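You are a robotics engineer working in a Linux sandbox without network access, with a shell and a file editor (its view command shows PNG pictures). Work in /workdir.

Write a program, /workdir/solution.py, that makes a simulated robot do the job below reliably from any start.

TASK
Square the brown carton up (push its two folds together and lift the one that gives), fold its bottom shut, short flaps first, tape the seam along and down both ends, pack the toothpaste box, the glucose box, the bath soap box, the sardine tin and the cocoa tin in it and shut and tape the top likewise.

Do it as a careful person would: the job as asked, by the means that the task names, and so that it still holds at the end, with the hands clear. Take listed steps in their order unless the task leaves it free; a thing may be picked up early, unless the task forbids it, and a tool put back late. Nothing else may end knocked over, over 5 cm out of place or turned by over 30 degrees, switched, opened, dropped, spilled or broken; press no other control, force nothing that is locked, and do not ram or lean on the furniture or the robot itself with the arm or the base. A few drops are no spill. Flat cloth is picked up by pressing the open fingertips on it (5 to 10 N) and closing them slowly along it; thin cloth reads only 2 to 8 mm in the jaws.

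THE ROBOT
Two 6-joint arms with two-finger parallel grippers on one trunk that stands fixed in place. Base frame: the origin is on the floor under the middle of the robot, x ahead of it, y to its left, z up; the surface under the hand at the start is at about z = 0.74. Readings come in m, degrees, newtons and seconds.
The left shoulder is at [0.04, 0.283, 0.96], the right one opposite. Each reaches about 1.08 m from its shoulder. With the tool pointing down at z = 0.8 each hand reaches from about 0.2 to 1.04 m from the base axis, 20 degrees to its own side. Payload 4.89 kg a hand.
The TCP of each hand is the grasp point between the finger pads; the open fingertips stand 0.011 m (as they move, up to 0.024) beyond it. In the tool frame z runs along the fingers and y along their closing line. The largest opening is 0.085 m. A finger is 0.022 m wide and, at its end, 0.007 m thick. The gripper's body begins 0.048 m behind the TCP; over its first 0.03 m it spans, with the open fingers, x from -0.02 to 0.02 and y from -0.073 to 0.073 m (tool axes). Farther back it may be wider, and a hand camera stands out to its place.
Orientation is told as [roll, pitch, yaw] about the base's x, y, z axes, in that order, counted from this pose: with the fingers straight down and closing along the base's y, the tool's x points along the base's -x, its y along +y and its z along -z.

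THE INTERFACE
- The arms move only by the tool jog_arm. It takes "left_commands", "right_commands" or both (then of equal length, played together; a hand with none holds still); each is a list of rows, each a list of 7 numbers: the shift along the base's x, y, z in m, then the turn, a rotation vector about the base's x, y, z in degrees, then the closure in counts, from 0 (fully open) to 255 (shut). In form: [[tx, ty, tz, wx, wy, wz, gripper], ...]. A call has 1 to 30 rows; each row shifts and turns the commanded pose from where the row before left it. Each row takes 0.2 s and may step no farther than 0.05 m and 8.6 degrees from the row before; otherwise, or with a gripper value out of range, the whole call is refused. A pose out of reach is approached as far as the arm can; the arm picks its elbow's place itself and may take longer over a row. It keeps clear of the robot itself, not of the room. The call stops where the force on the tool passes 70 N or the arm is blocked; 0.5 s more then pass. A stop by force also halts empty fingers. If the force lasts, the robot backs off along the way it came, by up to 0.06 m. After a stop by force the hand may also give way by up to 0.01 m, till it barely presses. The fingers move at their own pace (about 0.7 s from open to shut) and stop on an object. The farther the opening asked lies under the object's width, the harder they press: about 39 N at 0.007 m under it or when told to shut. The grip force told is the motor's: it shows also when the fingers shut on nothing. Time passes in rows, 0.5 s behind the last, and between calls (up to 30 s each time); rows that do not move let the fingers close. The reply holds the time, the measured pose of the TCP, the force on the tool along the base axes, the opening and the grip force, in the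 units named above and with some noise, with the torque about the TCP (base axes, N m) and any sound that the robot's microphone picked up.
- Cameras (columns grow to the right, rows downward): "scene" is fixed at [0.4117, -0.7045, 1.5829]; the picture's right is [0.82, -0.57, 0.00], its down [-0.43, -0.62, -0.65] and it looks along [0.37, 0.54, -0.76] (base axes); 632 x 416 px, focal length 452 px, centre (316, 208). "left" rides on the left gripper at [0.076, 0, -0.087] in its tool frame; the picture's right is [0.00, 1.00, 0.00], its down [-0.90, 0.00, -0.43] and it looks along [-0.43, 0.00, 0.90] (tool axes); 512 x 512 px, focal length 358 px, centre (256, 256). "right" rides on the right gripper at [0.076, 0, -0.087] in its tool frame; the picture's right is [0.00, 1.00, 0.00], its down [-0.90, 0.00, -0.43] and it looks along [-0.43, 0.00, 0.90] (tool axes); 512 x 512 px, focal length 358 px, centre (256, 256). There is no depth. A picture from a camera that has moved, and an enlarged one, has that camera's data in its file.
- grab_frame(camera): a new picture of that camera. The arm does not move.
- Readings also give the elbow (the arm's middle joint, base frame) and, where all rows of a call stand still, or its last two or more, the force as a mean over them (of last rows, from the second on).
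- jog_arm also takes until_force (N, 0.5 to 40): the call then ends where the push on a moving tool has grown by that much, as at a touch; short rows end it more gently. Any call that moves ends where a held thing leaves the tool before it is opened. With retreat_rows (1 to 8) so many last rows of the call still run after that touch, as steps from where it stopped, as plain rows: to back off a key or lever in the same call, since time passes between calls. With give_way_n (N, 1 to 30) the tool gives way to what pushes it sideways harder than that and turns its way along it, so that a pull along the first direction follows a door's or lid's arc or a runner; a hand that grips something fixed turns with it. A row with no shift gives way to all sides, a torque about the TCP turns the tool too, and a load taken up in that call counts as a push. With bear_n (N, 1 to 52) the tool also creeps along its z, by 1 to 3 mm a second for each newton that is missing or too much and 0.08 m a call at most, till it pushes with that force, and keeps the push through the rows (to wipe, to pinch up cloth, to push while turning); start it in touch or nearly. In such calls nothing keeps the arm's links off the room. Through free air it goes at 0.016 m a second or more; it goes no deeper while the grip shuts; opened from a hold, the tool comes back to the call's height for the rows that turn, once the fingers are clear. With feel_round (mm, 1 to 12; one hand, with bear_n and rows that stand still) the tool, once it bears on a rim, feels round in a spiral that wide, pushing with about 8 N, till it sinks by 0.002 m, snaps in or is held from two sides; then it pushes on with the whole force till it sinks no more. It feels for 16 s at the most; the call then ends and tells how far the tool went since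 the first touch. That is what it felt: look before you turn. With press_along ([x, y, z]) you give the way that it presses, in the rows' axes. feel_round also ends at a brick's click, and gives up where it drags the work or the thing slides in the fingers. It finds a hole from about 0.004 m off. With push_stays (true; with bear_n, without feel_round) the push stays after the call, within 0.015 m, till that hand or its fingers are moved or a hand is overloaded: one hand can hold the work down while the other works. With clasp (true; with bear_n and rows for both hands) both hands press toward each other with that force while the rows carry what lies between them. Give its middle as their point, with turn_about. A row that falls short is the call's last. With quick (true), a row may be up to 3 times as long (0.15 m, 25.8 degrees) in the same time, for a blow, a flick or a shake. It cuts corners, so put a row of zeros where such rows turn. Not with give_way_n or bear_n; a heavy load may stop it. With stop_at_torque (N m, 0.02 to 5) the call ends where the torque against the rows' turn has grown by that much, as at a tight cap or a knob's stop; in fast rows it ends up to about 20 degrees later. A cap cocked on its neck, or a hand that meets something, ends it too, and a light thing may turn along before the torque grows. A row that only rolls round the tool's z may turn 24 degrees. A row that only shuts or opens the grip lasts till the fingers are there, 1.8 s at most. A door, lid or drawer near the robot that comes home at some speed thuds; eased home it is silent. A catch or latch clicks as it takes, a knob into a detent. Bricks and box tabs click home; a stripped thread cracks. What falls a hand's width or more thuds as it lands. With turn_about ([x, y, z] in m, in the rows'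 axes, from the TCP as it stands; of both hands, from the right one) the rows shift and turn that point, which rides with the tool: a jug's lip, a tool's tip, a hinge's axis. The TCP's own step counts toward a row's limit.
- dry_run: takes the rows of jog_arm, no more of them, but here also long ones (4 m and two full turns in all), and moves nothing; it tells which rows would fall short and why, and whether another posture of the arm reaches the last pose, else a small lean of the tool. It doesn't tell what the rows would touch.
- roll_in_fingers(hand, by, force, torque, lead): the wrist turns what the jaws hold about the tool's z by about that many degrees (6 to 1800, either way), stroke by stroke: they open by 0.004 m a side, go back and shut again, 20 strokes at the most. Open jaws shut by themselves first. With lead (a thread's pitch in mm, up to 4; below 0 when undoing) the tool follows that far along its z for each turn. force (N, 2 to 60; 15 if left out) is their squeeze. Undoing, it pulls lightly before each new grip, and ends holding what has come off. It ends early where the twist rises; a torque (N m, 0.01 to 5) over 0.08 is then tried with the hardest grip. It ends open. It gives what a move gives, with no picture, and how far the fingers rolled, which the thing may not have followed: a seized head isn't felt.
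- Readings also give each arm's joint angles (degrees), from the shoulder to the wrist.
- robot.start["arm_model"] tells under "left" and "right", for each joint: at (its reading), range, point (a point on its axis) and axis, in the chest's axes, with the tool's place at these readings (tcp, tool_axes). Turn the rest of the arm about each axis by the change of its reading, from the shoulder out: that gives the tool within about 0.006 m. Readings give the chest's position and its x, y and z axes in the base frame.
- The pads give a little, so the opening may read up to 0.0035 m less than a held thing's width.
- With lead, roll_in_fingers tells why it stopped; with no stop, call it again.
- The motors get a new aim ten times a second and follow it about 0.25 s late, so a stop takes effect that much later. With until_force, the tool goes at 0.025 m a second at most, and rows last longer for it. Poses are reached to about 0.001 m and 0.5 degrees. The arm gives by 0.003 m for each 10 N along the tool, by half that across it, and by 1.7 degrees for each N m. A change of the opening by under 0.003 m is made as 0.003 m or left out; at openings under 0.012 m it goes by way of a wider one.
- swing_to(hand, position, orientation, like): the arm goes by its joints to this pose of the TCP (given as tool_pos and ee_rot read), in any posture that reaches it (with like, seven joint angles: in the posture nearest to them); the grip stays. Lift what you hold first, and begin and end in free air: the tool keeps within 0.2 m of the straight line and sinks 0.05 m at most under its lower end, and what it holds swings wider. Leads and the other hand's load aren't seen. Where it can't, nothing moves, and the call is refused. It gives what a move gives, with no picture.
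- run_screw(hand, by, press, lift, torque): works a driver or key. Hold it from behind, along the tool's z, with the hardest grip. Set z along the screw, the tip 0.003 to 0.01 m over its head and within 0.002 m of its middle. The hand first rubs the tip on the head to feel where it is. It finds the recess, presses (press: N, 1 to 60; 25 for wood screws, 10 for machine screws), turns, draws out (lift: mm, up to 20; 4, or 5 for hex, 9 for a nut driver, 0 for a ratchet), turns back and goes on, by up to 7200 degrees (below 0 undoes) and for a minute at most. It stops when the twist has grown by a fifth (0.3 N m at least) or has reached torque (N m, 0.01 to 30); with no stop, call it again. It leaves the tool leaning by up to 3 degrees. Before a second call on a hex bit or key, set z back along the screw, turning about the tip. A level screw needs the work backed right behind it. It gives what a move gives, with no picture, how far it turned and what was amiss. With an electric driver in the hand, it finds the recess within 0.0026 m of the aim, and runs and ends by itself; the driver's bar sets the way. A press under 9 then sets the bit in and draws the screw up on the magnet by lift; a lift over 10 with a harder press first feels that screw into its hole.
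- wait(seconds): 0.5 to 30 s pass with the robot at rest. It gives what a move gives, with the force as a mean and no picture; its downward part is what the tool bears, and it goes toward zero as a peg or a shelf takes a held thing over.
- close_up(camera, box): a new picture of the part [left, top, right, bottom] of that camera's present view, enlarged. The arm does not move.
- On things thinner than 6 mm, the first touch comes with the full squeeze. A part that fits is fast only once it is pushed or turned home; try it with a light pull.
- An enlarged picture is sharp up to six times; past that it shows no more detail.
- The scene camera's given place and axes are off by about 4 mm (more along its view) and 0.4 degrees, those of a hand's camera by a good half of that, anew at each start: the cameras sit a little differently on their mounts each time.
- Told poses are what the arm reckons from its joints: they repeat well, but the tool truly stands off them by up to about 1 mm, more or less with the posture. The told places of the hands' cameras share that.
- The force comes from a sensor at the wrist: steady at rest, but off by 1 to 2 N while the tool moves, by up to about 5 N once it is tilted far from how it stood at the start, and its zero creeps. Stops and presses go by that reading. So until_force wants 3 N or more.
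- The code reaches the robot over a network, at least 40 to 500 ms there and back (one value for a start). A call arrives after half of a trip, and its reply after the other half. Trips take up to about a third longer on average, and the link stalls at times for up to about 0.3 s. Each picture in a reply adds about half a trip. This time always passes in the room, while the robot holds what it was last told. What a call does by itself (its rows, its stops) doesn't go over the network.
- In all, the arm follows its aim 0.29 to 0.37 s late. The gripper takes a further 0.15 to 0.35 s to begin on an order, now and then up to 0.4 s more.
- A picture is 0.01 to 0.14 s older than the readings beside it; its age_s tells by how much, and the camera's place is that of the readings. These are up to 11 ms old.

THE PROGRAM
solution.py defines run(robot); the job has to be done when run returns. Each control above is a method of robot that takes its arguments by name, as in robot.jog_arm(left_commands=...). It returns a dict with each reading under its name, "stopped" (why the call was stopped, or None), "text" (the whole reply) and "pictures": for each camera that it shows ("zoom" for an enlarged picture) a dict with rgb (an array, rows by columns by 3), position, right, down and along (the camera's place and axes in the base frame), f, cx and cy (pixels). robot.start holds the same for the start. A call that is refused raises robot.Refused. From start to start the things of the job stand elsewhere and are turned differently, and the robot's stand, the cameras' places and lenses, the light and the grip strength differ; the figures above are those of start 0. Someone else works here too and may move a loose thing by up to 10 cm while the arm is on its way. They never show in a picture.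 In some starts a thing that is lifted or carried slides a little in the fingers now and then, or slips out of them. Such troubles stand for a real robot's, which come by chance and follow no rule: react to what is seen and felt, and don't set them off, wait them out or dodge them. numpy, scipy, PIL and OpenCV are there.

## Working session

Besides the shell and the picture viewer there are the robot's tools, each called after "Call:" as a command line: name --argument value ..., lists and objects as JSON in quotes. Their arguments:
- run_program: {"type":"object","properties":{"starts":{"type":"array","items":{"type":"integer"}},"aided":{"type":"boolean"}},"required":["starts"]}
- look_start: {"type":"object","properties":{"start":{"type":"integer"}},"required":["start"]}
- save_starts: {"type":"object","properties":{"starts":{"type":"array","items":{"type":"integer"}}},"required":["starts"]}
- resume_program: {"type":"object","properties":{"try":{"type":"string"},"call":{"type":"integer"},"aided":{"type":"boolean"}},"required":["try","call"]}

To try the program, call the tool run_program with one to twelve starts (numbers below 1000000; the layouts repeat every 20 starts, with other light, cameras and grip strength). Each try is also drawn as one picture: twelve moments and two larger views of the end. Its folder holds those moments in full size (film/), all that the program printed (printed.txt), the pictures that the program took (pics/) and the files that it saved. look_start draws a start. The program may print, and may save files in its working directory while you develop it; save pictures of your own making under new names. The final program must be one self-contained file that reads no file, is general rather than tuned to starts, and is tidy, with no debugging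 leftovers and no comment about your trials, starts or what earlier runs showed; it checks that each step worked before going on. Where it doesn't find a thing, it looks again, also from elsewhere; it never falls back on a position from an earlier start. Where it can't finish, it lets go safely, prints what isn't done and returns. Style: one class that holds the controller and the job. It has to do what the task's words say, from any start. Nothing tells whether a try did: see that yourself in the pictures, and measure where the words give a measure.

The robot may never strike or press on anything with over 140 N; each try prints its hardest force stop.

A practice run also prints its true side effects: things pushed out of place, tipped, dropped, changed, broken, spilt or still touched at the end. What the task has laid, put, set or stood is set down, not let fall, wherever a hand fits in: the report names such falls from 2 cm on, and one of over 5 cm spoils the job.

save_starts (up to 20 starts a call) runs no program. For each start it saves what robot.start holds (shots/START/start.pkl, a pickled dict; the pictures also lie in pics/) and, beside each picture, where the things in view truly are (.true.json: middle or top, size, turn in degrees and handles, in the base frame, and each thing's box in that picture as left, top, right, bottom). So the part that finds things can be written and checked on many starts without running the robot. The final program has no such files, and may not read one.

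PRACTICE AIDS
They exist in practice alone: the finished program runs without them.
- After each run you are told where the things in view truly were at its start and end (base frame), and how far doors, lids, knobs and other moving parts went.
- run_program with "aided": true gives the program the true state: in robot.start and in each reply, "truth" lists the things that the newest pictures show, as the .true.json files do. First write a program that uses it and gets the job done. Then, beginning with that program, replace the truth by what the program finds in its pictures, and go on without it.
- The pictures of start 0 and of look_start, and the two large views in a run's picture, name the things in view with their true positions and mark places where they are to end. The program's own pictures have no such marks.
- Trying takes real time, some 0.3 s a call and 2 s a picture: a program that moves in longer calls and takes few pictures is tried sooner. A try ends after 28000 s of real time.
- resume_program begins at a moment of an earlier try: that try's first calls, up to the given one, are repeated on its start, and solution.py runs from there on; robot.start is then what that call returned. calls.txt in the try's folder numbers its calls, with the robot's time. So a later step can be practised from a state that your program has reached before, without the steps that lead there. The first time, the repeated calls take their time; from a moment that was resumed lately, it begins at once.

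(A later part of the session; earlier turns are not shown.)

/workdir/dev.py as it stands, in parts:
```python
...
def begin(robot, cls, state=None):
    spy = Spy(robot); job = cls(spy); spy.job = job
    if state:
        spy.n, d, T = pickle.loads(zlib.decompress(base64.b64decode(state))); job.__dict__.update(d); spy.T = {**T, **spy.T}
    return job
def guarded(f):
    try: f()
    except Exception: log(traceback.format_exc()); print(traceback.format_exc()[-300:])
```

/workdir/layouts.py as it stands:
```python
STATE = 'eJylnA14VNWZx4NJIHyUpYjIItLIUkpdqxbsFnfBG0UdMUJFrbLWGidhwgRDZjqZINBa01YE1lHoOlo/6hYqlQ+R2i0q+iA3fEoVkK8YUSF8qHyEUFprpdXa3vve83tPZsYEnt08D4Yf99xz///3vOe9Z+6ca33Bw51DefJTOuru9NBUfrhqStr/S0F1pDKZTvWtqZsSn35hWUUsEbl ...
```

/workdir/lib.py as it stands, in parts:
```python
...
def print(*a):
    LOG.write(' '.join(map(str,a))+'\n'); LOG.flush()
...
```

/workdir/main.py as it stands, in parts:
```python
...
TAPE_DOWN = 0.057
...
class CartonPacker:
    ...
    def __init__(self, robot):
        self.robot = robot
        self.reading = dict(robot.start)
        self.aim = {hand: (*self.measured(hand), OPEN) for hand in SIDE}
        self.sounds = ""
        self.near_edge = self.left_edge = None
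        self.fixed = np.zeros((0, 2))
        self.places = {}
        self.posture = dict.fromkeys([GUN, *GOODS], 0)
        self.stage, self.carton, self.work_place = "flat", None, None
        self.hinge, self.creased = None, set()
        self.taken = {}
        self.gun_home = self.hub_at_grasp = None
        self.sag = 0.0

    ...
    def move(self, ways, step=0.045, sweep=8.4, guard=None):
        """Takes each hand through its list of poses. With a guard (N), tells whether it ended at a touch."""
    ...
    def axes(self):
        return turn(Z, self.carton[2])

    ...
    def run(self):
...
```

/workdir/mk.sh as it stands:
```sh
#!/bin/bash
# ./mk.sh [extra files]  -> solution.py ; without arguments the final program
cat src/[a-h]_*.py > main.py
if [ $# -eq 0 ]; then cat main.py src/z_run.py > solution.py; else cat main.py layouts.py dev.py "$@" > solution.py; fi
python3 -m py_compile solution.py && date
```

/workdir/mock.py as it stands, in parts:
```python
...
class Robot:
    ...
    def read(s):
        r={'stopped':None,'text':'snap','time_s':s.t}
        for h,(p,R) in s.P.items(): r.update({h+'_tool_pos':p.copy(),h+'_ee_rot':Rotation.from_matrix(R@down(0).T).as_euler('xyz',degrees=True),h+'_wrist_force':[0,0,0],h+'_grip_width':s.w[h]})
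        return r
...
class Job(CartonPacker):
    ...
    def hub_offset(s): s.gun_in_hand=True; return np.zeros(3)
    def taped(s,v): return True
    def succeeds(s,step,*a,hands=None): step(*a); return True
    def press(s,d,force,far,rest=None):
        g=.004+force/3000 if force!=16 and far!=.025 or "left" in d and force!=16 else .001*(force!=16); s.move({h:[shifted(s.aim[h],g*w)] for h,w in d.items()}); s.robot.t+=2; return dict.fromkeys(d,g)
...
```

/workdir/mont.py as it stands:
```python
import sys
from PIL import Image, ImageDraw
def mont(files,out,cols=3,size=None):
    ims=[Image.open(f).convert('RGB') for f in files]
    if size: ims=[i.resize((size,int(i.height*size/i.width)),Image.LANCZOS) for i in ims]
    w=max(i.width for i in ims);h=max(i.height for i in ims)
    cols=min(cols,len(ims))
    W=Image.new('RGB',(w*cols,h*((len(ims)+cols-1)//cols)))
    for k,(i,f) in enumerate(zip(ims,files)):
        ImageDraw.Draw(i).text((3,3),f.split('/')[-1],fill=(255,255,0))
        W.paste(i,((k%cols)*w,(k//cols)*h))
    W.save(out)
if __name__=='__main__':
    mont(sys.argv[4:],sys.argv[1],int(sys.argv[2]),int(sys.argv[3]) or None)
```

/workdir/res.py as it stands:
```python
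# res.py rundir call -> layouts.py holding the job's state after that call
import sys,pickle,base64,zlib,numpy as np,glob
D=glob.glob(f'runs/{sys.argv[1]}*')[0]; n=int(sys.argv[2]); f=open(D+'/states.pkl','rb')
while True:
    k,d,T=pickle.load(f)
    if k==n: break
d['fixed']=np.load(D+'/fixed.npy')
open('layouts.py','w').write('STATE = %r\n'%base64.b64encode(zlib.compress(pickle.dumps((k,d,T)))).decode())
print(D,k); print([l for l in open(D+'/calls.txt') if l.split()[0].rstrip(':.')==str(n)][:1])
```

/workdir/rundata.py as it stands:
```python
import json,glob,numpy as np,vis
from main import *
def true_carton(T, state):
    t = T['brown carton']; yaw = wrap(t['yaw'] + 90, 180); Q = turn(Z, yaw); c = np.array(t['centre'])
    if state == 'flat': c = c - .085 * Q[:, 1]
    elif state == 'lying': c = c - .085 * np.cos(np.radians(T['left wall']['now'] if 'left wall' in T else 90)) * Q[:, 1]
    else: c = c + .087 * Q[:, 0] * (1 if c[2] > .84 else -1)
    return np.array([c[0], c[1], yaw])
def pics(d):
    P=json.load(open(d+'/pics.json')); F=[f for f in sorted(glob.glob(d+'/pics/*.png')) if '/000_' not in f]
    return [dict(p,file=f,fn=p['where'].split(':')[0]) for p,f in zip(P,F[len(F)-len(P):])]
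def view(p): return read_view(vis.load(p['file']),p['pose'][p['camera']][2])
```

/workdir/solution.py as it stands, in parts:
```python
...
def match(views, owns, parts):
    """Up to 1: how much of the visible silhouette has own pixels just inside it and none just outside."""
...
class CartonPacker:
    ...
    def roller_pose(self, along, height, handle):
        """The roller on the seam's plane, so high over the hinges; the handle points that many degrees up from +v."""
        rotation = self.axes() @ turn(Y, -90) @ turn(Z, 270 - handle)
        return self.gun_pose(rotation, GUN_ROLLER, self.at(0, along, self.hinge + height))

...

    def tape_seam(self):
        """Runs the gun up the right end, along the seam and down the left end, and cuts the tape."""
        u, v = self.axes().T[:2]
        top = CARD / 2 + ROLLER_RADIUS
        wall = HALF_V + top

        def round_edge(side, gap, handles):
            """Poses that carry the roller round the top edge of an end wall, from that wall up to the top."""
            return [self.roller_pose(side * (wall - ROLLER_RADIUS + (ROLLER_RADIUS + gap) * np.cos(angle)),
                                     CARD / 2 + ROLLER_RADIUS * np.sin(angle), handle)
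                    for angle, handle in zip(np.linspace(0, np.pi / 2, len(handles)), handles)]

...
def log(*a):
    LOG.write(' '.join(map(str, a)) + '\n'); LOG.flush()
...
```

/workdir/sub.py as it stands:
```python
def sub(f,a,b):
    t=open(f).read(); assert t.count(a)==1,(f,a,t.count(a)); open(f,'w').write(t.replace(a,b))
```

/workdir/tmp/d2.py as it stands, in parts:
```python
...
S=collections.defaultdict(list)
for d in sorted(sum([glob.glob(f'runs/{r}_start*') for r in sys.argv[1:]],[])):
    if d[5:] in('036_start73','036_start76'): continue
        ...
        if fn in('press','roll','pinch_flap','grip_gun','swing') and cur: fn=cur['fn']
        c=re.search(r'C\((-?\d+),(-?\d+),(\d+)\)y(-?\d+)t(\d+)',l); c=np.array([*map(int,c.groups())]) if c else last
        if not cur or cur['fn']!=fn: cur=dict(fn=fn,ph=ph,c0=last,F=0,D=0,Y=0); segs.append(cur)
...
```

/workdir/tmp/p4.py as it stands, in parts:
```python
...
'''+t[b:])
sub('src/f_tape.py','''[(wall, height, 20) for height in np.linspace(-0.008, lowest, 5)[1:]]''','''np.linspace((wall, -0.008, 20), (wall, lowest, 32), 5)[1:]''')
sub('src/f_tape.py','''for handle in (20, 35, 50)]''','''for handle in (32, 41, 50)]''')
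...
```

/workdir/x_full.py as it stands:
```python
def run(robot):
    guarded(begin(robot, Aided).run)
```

```bash
cd /workdir; for d in runs/02[789]_start* runs/031_start* runs/036_start*; do echo -n "${d:5:3}/${d:14}: "; grep -E "snap" $d/log.txt | awk '{printf "%s ", $3}' | sed 's/tape_seam/ts/g'; echo -n " | "; done; sed -n 1030,1046p runs/036_start74/solution.py 2>/dev/null | cut -c1-120; ls runs/036_start74
```

```text
027/44: ts:967 roll:917 roll:917 ts:967  | 027/45: ts:967 roll:917 roll:917 ts:967  | 027/48: ts:967 roll:917 roll:917 ts:967  | 027/49: ts:967 roll:917 roll:917 ts:970  | 028/50: ts:967 roll:917 roll:917 ts:967  | 028/51: ts:967 roll:917 roll:917 ts:967  | 028/56: ts:967 roll:917 roll:917 ts:967  | 028/58: ts:970 roll:917 roll:917 ts:967  | 029/40: ts:967 roll:917 roll:917 ts:967  | 029/43: ts:967 roll:917 roll:917 ts:967  | 029/52: ts:967 roll:917 roll:917 ts:967  | 029/53: ts:967 roll:917 roll:917 ts:967  | 029/54: ts:967 roll:917 roll:917 ts:967  | 029/55: ts:970 roll:917 ts:970 roll:917 roll:917 ts:967  | 029/57: ts:967 roll:917 ts:970 roll:917 ts:967 roll:917 roll:917 ts:967  | 029/59: ts:967  | 031/41: ts:1010 roll:957 ts:1003 ts:1007  | 031/60: ts:1007 roll:957 ts:1003 ts:1007  | 031/62: ts:1010 roll:957 ts:1003 ts:1010  | 031/63: ts:1007 roll:957 ts:1003 ts:1007  | 031/64: ts:1007 roll:957 ts:1003 ts:1007  | 031/65: ts:1010 roll:957 ts:1003 ts:1007  | 031/66: ts:1007 roll:957 ts:1003 ts:1007  | 031/67: ts:1007 roll:957 ts:1003 ts:1007  | 036/61: ts:1040 roll:988 ts:1034 ts:1040  | 036/68: ts:1040 roll:988 ts:1034 ts:1040  | 036/69: ts:1043 roll:988 ts:1034 ts:1040  | 036/70: ts:1040 roll:988 ts:1034 ts:1040  | 036/71: ts:1040 roll:988 ts:1034 ts:1040  | 036/72: ts:1040 roll:988 ts:1034 ts:1040  | 036/73:  | 036/74: ts:1043 roll:988 ts:1034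 ts:1043  | 036/75: ts:1040 roll:988 ts:1034 ts:1040  | 036/76:  | 036/77: ts:1040 roll:988 ts:1034 ts:1040  | 036/78: ts:1040 roll:988 ts:1034 ts:1040  |         self.move({"right": round_edge(1, 0.003, np.linspace(20, 65, 5))[::-1]}, step=0.02, sweep=6)
        rest = self.force("right")
        depth, lowest = -0.002, -TAPE_DOWN - 0.003
        for state in np.linspace((wall, -0.017, 20), (wall, lowest, 32), 5):
            self.move({"right": [shifted(self.roller_pose(*state), -depth * v)]}, step=0.012)
            depth += self.press({"right": -v}, 6.0, 0.025, {"right": rest})["right"]

        along, self.sounds = wall - depth + 0.003, ""
        for handles in ((32, 41, 50), (54,), (58,), (62,)):
            if "snap" not in self.sounds:
                self.move({"right": [self.roller_pose(along, lowest, handle) for handle in handles]}, sweep=5)
        self.move({"right": [self.roller_pose(along + 0.05, lowest, 62)]}, step=0.008)
        if "snap" not in self.sounds:
            self.move({"right": [self.roller_pose(along + 0.09, lowest + 0.02, 75)]}, step=0.008)
        self.fly({"left": [shifted(self.aim["left"], 0.05 * Z + 0.03 * u), shifted(self.aim["left"], 0.14 * Z + 0.08 * u

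    # ---------------------------------------------------------------- goods
calls.txt
film
film.png
fixed.npy
log.txt
pics
pics.json
printed.txt
solution.py
states.pkl
```

```bash
cd /workdir; cat > tmp/d3.py <<'E'
import glob,re,sys,numpy as np
v=np.array([-np.sin(.35),np.cos(.35),0])
for d in sorted(sum([glob.glob(f'runs/{r}_start*') for r in sys.argv[1:]],[])):
    src=open(d+'/solution.py').read().split('\n'); L=[]
    for l in open(d+'/log.txt'):
        m=re.match(r'(\d+) \[\d+\] (\w+):(\d+).* R\(([^)]*)\) F\(([^)]*)\) w(\d+) M([\d.]+) g(\d+)',l)
        if m: L.append((src[int(m[3])-1],np.array(eval(m[5])),'snap' in l,m[8],float(m[7]),re.search(r'C\((-?\d+),(-?\d+),(\d+)',l)))
    o=''
    for i,x in enumerate(L):
        if 'round_edge(1' in x[0]:
            rest=x[1]; j=next((j for j in range(i,len(L)) if 'roller_pose(along' in L[j][0]),None)
            if j is None: continue
            k=j; o+='  | g%s %4.1f :'%(x[3],(L[j-1][1]-rest)@v)
            while k<len(L) and 'roller_pose(along' in L[k][0]: o+=' %4.1f%s'%((L[k][1]-rest)@v,'S' if L[k][2] else ' '); k+=1
    print(d[5:].replace('_start','/'),o)
E
python3 tmp/d3.py 027 028 029 031 036
```

```text
027/44   | g34  6.7 :  2.9S  0.1   | g35  6.6 :  2.5S -0.0 
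027/45   | g40  6.0 :  2.2S -0.6   | g40  6.1 :  1.9S  0.0 
027/48   | g24  5.3 :  3.0S -0.4   | g24  7.3 :  1.9S  0.3 
027/49   | g35  5.4 :  2.8S  0.2   | g35  7.3 :  1.2  -0.2  -0.1S
028/50   | g23  6.2 :  3.2S -0.1   | g23  3.5 :  3.2S -0.2 
028/51   | g28  5.3 :  3.5S -0.9   | g27  6.2 :  5.0S -0.2 
028/56   | g43  5.8 :  3.8S -0.3   | g42  6.3 :  4.3S -0.1 
028/58   | g32  7.3 :  2.1   0.8   0.6S  | g32  6.0 :  3.3S -0.4 
029/40   | g39  5.3 :  2.6S  0.1   | g39  6.6 :  3.6S -0.6 
029/43   | g38  5.9 :  3.0S -0.6   | g38  6.0 :  3.8S -0.8 
029/52   | g21  6.0 :  3.2S -0.6   | g22  4.1 :  3.4S -0.4 
029/53   | g32  4.9 :  3.0S -1.0   | g32  5.0 :  2.4S -0.7 
029/54   | g44  6.5 :  2.8S -0.1   | g43  6.1 :  3.5S  0.1 
029/55   | g36  6.6 :  1.5   0.5   0.6S  | g36  4.6 :  1.4   1.0   1.0S  | g36  5.2 :  0.8S -0.3 
029/57   | g25  4.0 :  2.3S -1.1   | g25  0.4 : -0.2  -1.1  -1.0S  | g25  3.2 :  2.3S -0.3   | g25  5.3 :  2.1S -1.4 
029/59   | g37  6.8 :  2.4S  0.0 
031/41   | g26  5.8 :  1.6   0.2   0.0S  | g27  6.5 :  1.4S -0.1 
031/60   | g42  6.6 :  2.7S -1.2   | g42  5.7 :  2.4S -0.1 
031/62   | g27  6.4 :  3.2  -0.1  -0.8S  | g27  5.6 :  0.4  -0.3  -0.4S
031/63   | g32  5.8 :  0.7S -0.4   | g33  6.1 :  3.1S  0.3 
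031/64   | g34  6.8 :  2.6S -0.5   | g34  6.5 :  3.3S  0.5 
031/65   | g26  5.5 :  1.8   0.3   0.3S  | g26  6.5 :  2.4S  0.1 
031/66   | g42  6.2 :  1.9S -1.1   | g42  6.3 :  2.9S -1.5 
031/67   | g40  5.4 :  3.1S  1.4   | g40  6.6 :  3.6S  1.2 
036/61   | g25  5.5 :  1.2S -0.3   | g25  5.2 :  1.9   8.5S  0.1 
036/68   | g39  6.4 :  4.9S  1.3   | g39  6.4 :  3.8S  0.7 
036/69   | g42  7.1 :  2.9   8.7  11.7  14.5  -1.0  -0.1S  | g41  5.2 :  3.1S  0.2 
036/70   | g21  5.2 :  3.6S -0.2   | g21  5.7 :  3.1S  0.5 
036/71   | g35  6.6 :  4.0S  1.7   | g35  5.6 :  4.0S  1.3 
036/72   | g34  7.0 :  2.3S  0.4   | g34  6.0 :  2.7S  1.0 
036/73   | g23  5.7 :  7.1  10.1  14.0  15.6  -2.6  -2.7 
036/74   | g40  5.2 :  0.3   7.1   7.2  13.7  -0.7  -0.8S  | g40  5.9 :  4.1   9.6  14.2  15.7  -2.4  -1.4S
036/75   | g43  7.1 :  3.5S  1.0   | g43  5.5 :  2.5   6.2S  0.4 
036/76   | g34  5.1 :  4.0   8.2  11.3  13.0   0.0  -0.8 
036/77   | g41  5.7 :  2.8S  0.2   | g41  6.7 :  3.9S -0.1 
036/78   | g45  7.4 :  2.9S  0.9   | g45  6.8 :  4.0S  1.0 
```

```bash
cd /workdir; python3 - <<'E'
import rundata,subprocess
F=[]
for d in ('runs/036_start74','runs/036_start69','runs/036_start72'):
    P=rundata.pics(d); S=[p for p in P if p['fn']=='find_carton' and p['camera']=='left']
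    k=[i for i,p in enumerate(S) if p['hinge']]
    F+=[S[k[0]]['file'],S[-1]['file']]
subprocess.run(['python3','mont.py','tmp/m.png','3','420']+F[::2]+F[1::2])
E
```

```text
(no output)
```

View /workdir/tmp/m.png

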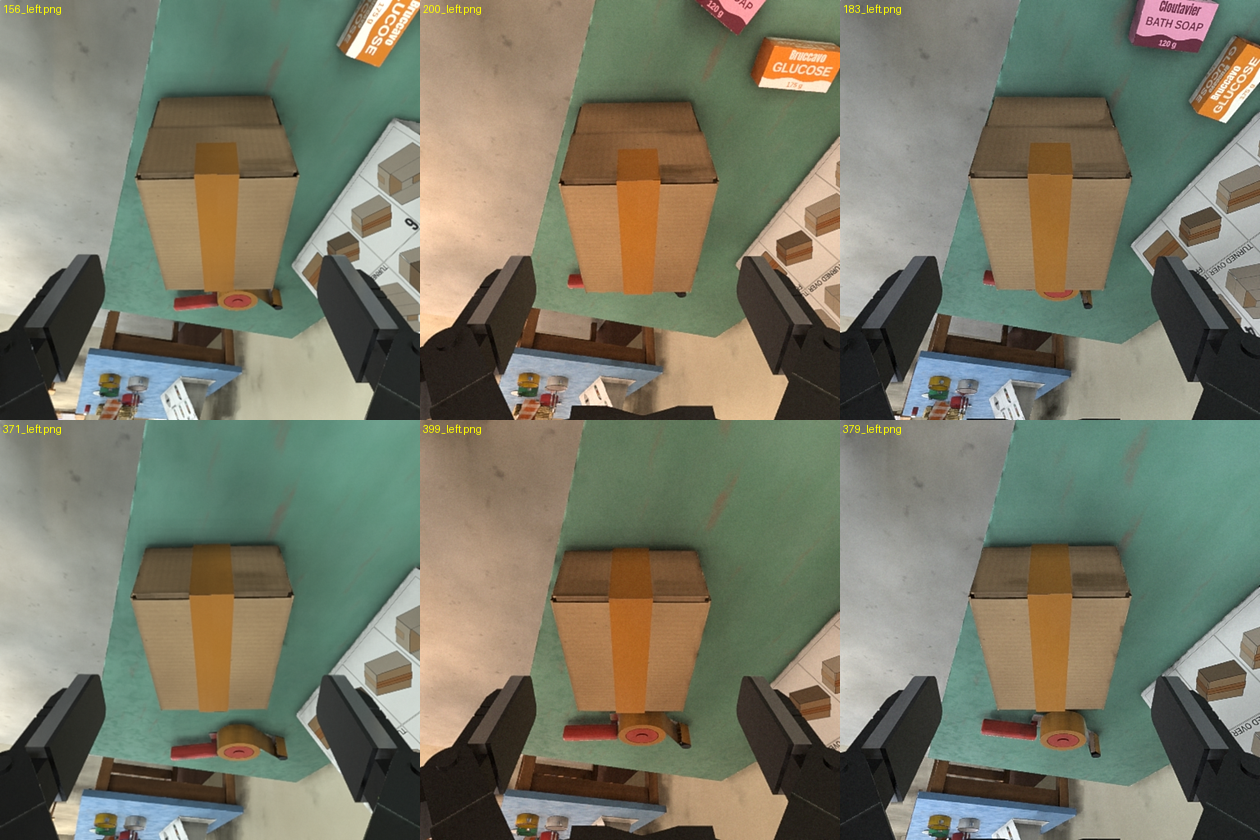

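```bash
cd /workdir; cat > x_cut.py <<'E'
def run(robot):
    job = begin(robot, Aided, STATE)
    def go():
        v = job.axes()[:, 1]; lowest = -TAPE_DOWN - 0.003
        along = (job.aim['right'][0] - job.roller_pose(0, lowest, 32)[0]) @ v
        for handle in (38, 44, 47, 49, 51, 53, 55, 58):
            job.move({'right': [job.roller_pose(along + LIFT, lowest, handle)]}, sweep=5)
            t = job.robot.now.get('red tape gun'); log(handle, t and {k: t[k] for k in t if k not in ('name', 'box', 'size')})
    guarded(go)
LIFT = 0.0
E
python3 res.py 036_start74 109; ./mk.sh x_cut.py
```

```text
runs/036_start74 109
['109 216.3 s jog_arm\n']
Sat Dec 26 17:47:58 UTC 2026
```

Call:
resume_program --try "runs/036_start74" --call 109 --aided true

```text
start 74: the program ran to its end; ended at 226 s after 8 calls; force stops 0; side effects: school box back bottom is still touched; school gun is still touched; picture: runs/039_start74/film.png
truly, at the start (base frame, m): toothpaste box middle [0.846, 0.114, 0.757], turned -51.0 degrees; brown carton inside top [0.54, -0.155, 0.828], turned -103.0 degrees; glucose box middle [0.664, 0.054, 0.76], turned -87.0 degrees; bath soap box middle [0.566, 0.109, 0.756], turned 87.0 degrees; sardine tin middle [0.654, 0.213, 0.753], turned -69.0 degrees; cocoa tin middle [0.446, 0.07, 0.762], turned 60.0 degrees; brown carton back wall middle [0.547, -0.331, 0.752], turned to 178.0 degrees (shut 90.0, open 0.0); brown carton back top flap middle [0.638, -0.351, 0.752], turned to 0.0 degrees (shut 90.0, open 0.0); brown carton right wall middle [0.539, -0.365, 0.745], turned to 2.0 degrees (shut 90.0, open 0.0); brown carton right top flap middle [0.627, -0.385, 0.745], turned to -0.0 degrees (shut 90.0, open 0.0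); brown carton back bottom flap middle [0.455, -0.31, 0.752], turned to 0.0 degrees (shut 90.0, open 0.0); brown carton right bottom flap middle [0.451, -0.345, 0.745], turned to -0.0 degrees (shut 90.0, open 0.0); brown carton front top flap middle [0.675, -0.185, 0.742], turned to 0.0 degrees (shut 90.0, open 0.0); brown carton left wall middle [0.591, -0.131, 0.749], turned to 2.0 degrees (shut 90.0, open 0.0); brown carton left top flap middle [0.679, -0.15, 0.749], turned to 0.0 degrees (shut 90.0, open 0.0); brown carton front bottom flap middle [0.492, -0.144, 0.742], turned to 0.0 degrees (shut 90.0, open 0.0)
truly, at the end (base frame, m): brown carton middle [0.479, -0.265, 0.876], turned -68.0 degrees; toothpaste box middle [0.846, 0.114, 0.757], turned -51.0 degrees; brown carton inside top [0.56, -0.232, 0.921], turned -68.0 degrees; glucose box middle [0.664, 0.054, 0.76], turned -87.0 degrees; bath soap box middle [0.566, 0.109, 0.756], turned 87.0 degrees; sardine tin middle [0.654, 0.213, 0.753], turned -69.0 degrees; cocoa tin middle [0.446, 0.07, 0.762], turned 60.0 degrees; red tape gun middle [0.494, -0.07, 1.012], turned -67.0 degrees; brown carton left bottom flap middle [0.53, -0.16, 0.923], turned to 89.9 degrees (shut 90.0, open 0.0); brown carton back bottom flap middle [0.6, -0.217, 0.927], turned to 90.2 degrees (shut 90.0, open 0.0); brown carton front bottom flap middle [0.519, -0.249, 0.927], turned to 90.2 degrees (shut 90.0, open 0.0); brown carton right bottom flap middle [0.59, -0.305, 0.923], turned to 89.9 degrees (shut 90.0, open 0.0); brown carton right wall middle [0.606, -0.345, 0.876], turned to 89.6 degrees (shut 90.0, open 0.0); brown carton front top flap middle [0.48, -0.265, 0.783], turned to 0.9 degrees (shut 90.0, open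 0.0); brown carton right top flap middle [0.606, -0.345, 0.787], turned to -0.0 degrees (shut 90.0, open 0.0); carton leaflet middle [0.921, -0.243, 0.873], turned -81.0 degrees
truly, parts that move: brown carton back wall turns from 90 (shut) to 0 (open) degrees: 178 at the start, 45 to 178 on the way, 90.4 at the end; brown carton back top flap turns from 90 (shut) to 0 (open) degrees: 0 at the start, -1.7 to 0.6 on the way, -0.1 at the end; brown carton right wall turns from 90 (shut) to 0 (open) degrees: 2 at the start, 2 to 135 on the way, 89.6 at the end; brown carton right top flap turns from 90 (shut) to 0 (open) degrees: -0 at the start, -0 to -0 on the way, -0 at the end; brown carton back bottom flap turns from 90 (shut) to 0 (open) degrees: 0 at the start, -0.3 to 90.3 on the way, 90.2 at the end; brown carton right bottom flap turns from 90 (shut) to 0 (open) degrees: -0 at the start, -0 to 93.3 on the way, 89.9 at the end; brown carton front top flap turns from 90 (shut) to 0 (open) degrees: 0 at the start, 0 to 3.2 on the way, 0.9 at the end; brown carton left wall turns from 90 (shut) to 0 (open) degrees: 2 at the start, 2 to 135 on the way, 89.6 at the end
```

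```bash
cd /workdir; sed -E 's/ L\([^)]*\) F\([^)]*\) w[0-9]+//; s/bbf=90|fbf=90|lbf=90|rbf=90//g' runs/039_start74/log.txt | cut -c1-150 | grep -v None
```

```text
110 [218] go:1523 R(451,10,1005) F(0.5,3.8,-4.2) w22 M0.74 g40     
38 {'centre': [0.479, -0.028, 0.99], 'yaw': -68.0, 'tilt': 91, 'foot_top_z': [0.845, 1.135], 'handles': [[0.448, 0.05, 1.035]]}
111 [219] go:1523 R(456,-4,1017) F(0.3,4.3,-2.6) w22 M0.78 g40     
44 {'centre': [0.484, -0.041, 0.997], 'yaw': -68.0, 'tilt': 91, 'foot_top_z': [0.844, 1.15], 'handles': [[0.455, 0.032, 1.051]]}
112 [220] go:1523 R(459,-12,1023) F(1.5,2.2,-4.8) w22 M0.57 g40     
47 {'centre': [0.486, -0.048, 1.001], 'yaw': -68.0, 'tilt': 91, 'foot_top_z': [0.844, 1.157], 'handles': [[0.458, 0.022, 1.058]]}
113 [221] go:1523 R(461,-17,1026) F(0.0,3.6,-3.5) w22 M0.72 g40 ## heard: snap    
49 {'centre': [0.488, -0.052, 1.003], 'yaw': -68.0, 'tilt': 91, 'foot_top_z': [0.845, 1.161], 'handles': [[0.461, 0.016, 1.063]]}
114 [223] go:1523 R(462,-21,1031) F(0.1,5.5,-2.2) w22 M0.69 g40     
51 {'centre': [0.489, -0.055, 1.006], 'yaw': -68.0, 'tilt': 91, 'foot_top_z': [0.846, 1.166], 'handles': [[0.462, 0.011, 1.069]]}
115 [224] go:1523 R(463,-26,1035) F(-0.8,8.6,0.4) w22 M0.82 g40     
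53 {'centre': [0.49, -0.059, 1.008], 'yaw': -67.0, 'tilt': 91, 'foot_top_z': [0.847, 1.17], 'handles': [[0.464, 0.004, 1.074]]}
116 [225] go:1523 R(466,-32,1038) F(-2.0,9.7,1.2) w22 M0.90 g39     
55 {'centre': [0.492, -0.064, 1.01], 'yaw': -68.0, 'tilt': 91, 'foot_top_z': [0.847, 1.173], 'handles': [[0.467, -0.003, 1.078]]}
117 [226] go:1523 R(468,-39,1042) F(-2.6,10.6,3.1) w22 M0.94 g40     
58 {'centre': [0.494, -0.07, 1.012], 'yaw': -67.0, 'tilt': 91, 'foot_top_z': [0.848, 1.177], 'handles': [[0.47, -0.012, 1.084]]}
```

```bash
cd /workdir; python3 - <<'E'
from sub import sub
sub('src/f_tape.py','''        along, self.sounds = wall - depth + 0.003, ""
        for handles in ((32, 41, 50), (54,), (58,), (62,)):
            if "snap" not in self.sounds:
                self.move({"right": [self.roller_pose(along, lowest, handle) for handle in handles]}, sweep=5)
        self.move({"right": [self.roller_pose(along + 0.05, lowest, 62)]}, step=0.008)
        if "snap" not in self.sounds:
            self.move({"right": [self.roller_pose(along + 0.09, lowest + 0.02, 75)]}, step=0.008)
''','''        self.sounds = ""
        for handle in (40, 46, 50, 53, 56, 59):
            self.move({"right": [self.roller_pose(wall - depth, lowest, handle)]}, sweep=5)
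            if "snap" in self.sounds:
                break
            depth += self.press({"right": -v}, 5.0, 0.025, {"right": rest})["right"]
        self.move({"right": [self.roller_pose(wall + 0.05, lowest, 62)]}, step=0.008)
        if "snap" not in self.sounds:
            self.move({"right": [self.roller_pose(wall + 0.1, lowest + 0.02, 75)]}, step=0.008)
''')
E
./mk.sh; OMP_NUM_THREADS=1 python3 mock.py 2>&1 | grep -v "^The carton" | grep -v " t=" | cut -c1-200; : > layouts.py; ./mk.sh x_full.py
```

```text
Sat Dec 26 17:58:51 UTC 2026
multiprocessing.pool.RemoteTraceback: 
"""
Traceback (most recent call last):
  File "/workdir/mock.py", line 104, in one
    try: j.run()
         ~~~~~^^
  File "/workdir/main.py", line 1416, in run
    step(*arguments)
    ~~~~^^^^^^^^^^^^
  File "/workdir/main.py", line 1397, in seal
    self.succeeds(self.fold_and_tape, end)
    ~~~~~~~~~~~~~^^^^^^^^^^^^^^^^^^^^^^^^^
  File "/workdir/mock.py", line 79, in succeeds
    def succeeds(s,step,*a,hands=None): step(*a); return True
                                        ~~~~^^^^
  File "/workdir/main.py", line 1385, in fold_and_tape
    if not self.flaps_shut(self.watch_carton(end + " shut", 0.18, self.hinge + 0.11)):
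           ~~~~~~~~~~~~~~~^^^^^^^^^^^^^^^^^^^^^^^^^^^^^^^^^^^^^^^^^^^^^^^^^^^^^^^^^^^
  File "/workdir/main.py", line 620, in flaps_shut
    return sample(showing(view, *LOOKS["carton"]), pixels(view, gap)).mean() > 0.9
                  ~~~~~~~^^^^^^^^^^^^^^^^^^^^^^^^
  File "/workdir/main.py", line 238, in showing
    return np.isin(view["colours"], [COLOURS.index(name) for name in names])
                   ~~~~^^^^^^^^^^^
TypeError: 'NoneType' object is not subscriptable
"""

The above exception was the direct cause of the following exception:

Traceback (most recent call last):
  File "/workdir/mock.py", line 110, in <module>
    for k,o,bad in Pool(2).imap(one,ks):
                   ~~~~~~~~~~~~^^^^^^^^
TypeError: 'NoneType' object is not subscriptable
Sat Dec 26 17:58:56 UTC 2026
```

```bash
cd /workdir; sed -i 's/    def taped(s,v): return True/    def taped(s,v): return True\n    def flaps_shut(s,v): return True/' mock.py; sed -i "s/'text':'snap'/'text':'heard: snap'/" mock.py; ./mk.sh; OMP_NUM_THREADS=1 python3 mock.py 2>&1 | grep -v "^The carton" | grep -v " t=" | cut -c1-200; : > layouts.py; ./mk.sh x_full.py
```

```text
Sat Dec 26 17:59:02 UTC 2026
bottom shut grip_gun:882 R gun 20 8@0 8@1 8@2 8@3 8@4
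bottom shut grip_gun:884 R gun 20 2@0 2@1 2@2 2@3 2@4
flat swing:698 L gluc 1 6@4
flat swing:698 L coco 1 2@16
top open take_good:1164 L coco 1 2@10
top shut grip_gun:882 R gun 20 8@0 8@1 8@2 8@3 8@4
top shut grip_gun:884 R gun 20 2@0 2@1 2@2 2@3 2@4
top shut return_gun:978 R reach 1 1@0
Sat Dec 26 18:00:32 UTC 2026
```

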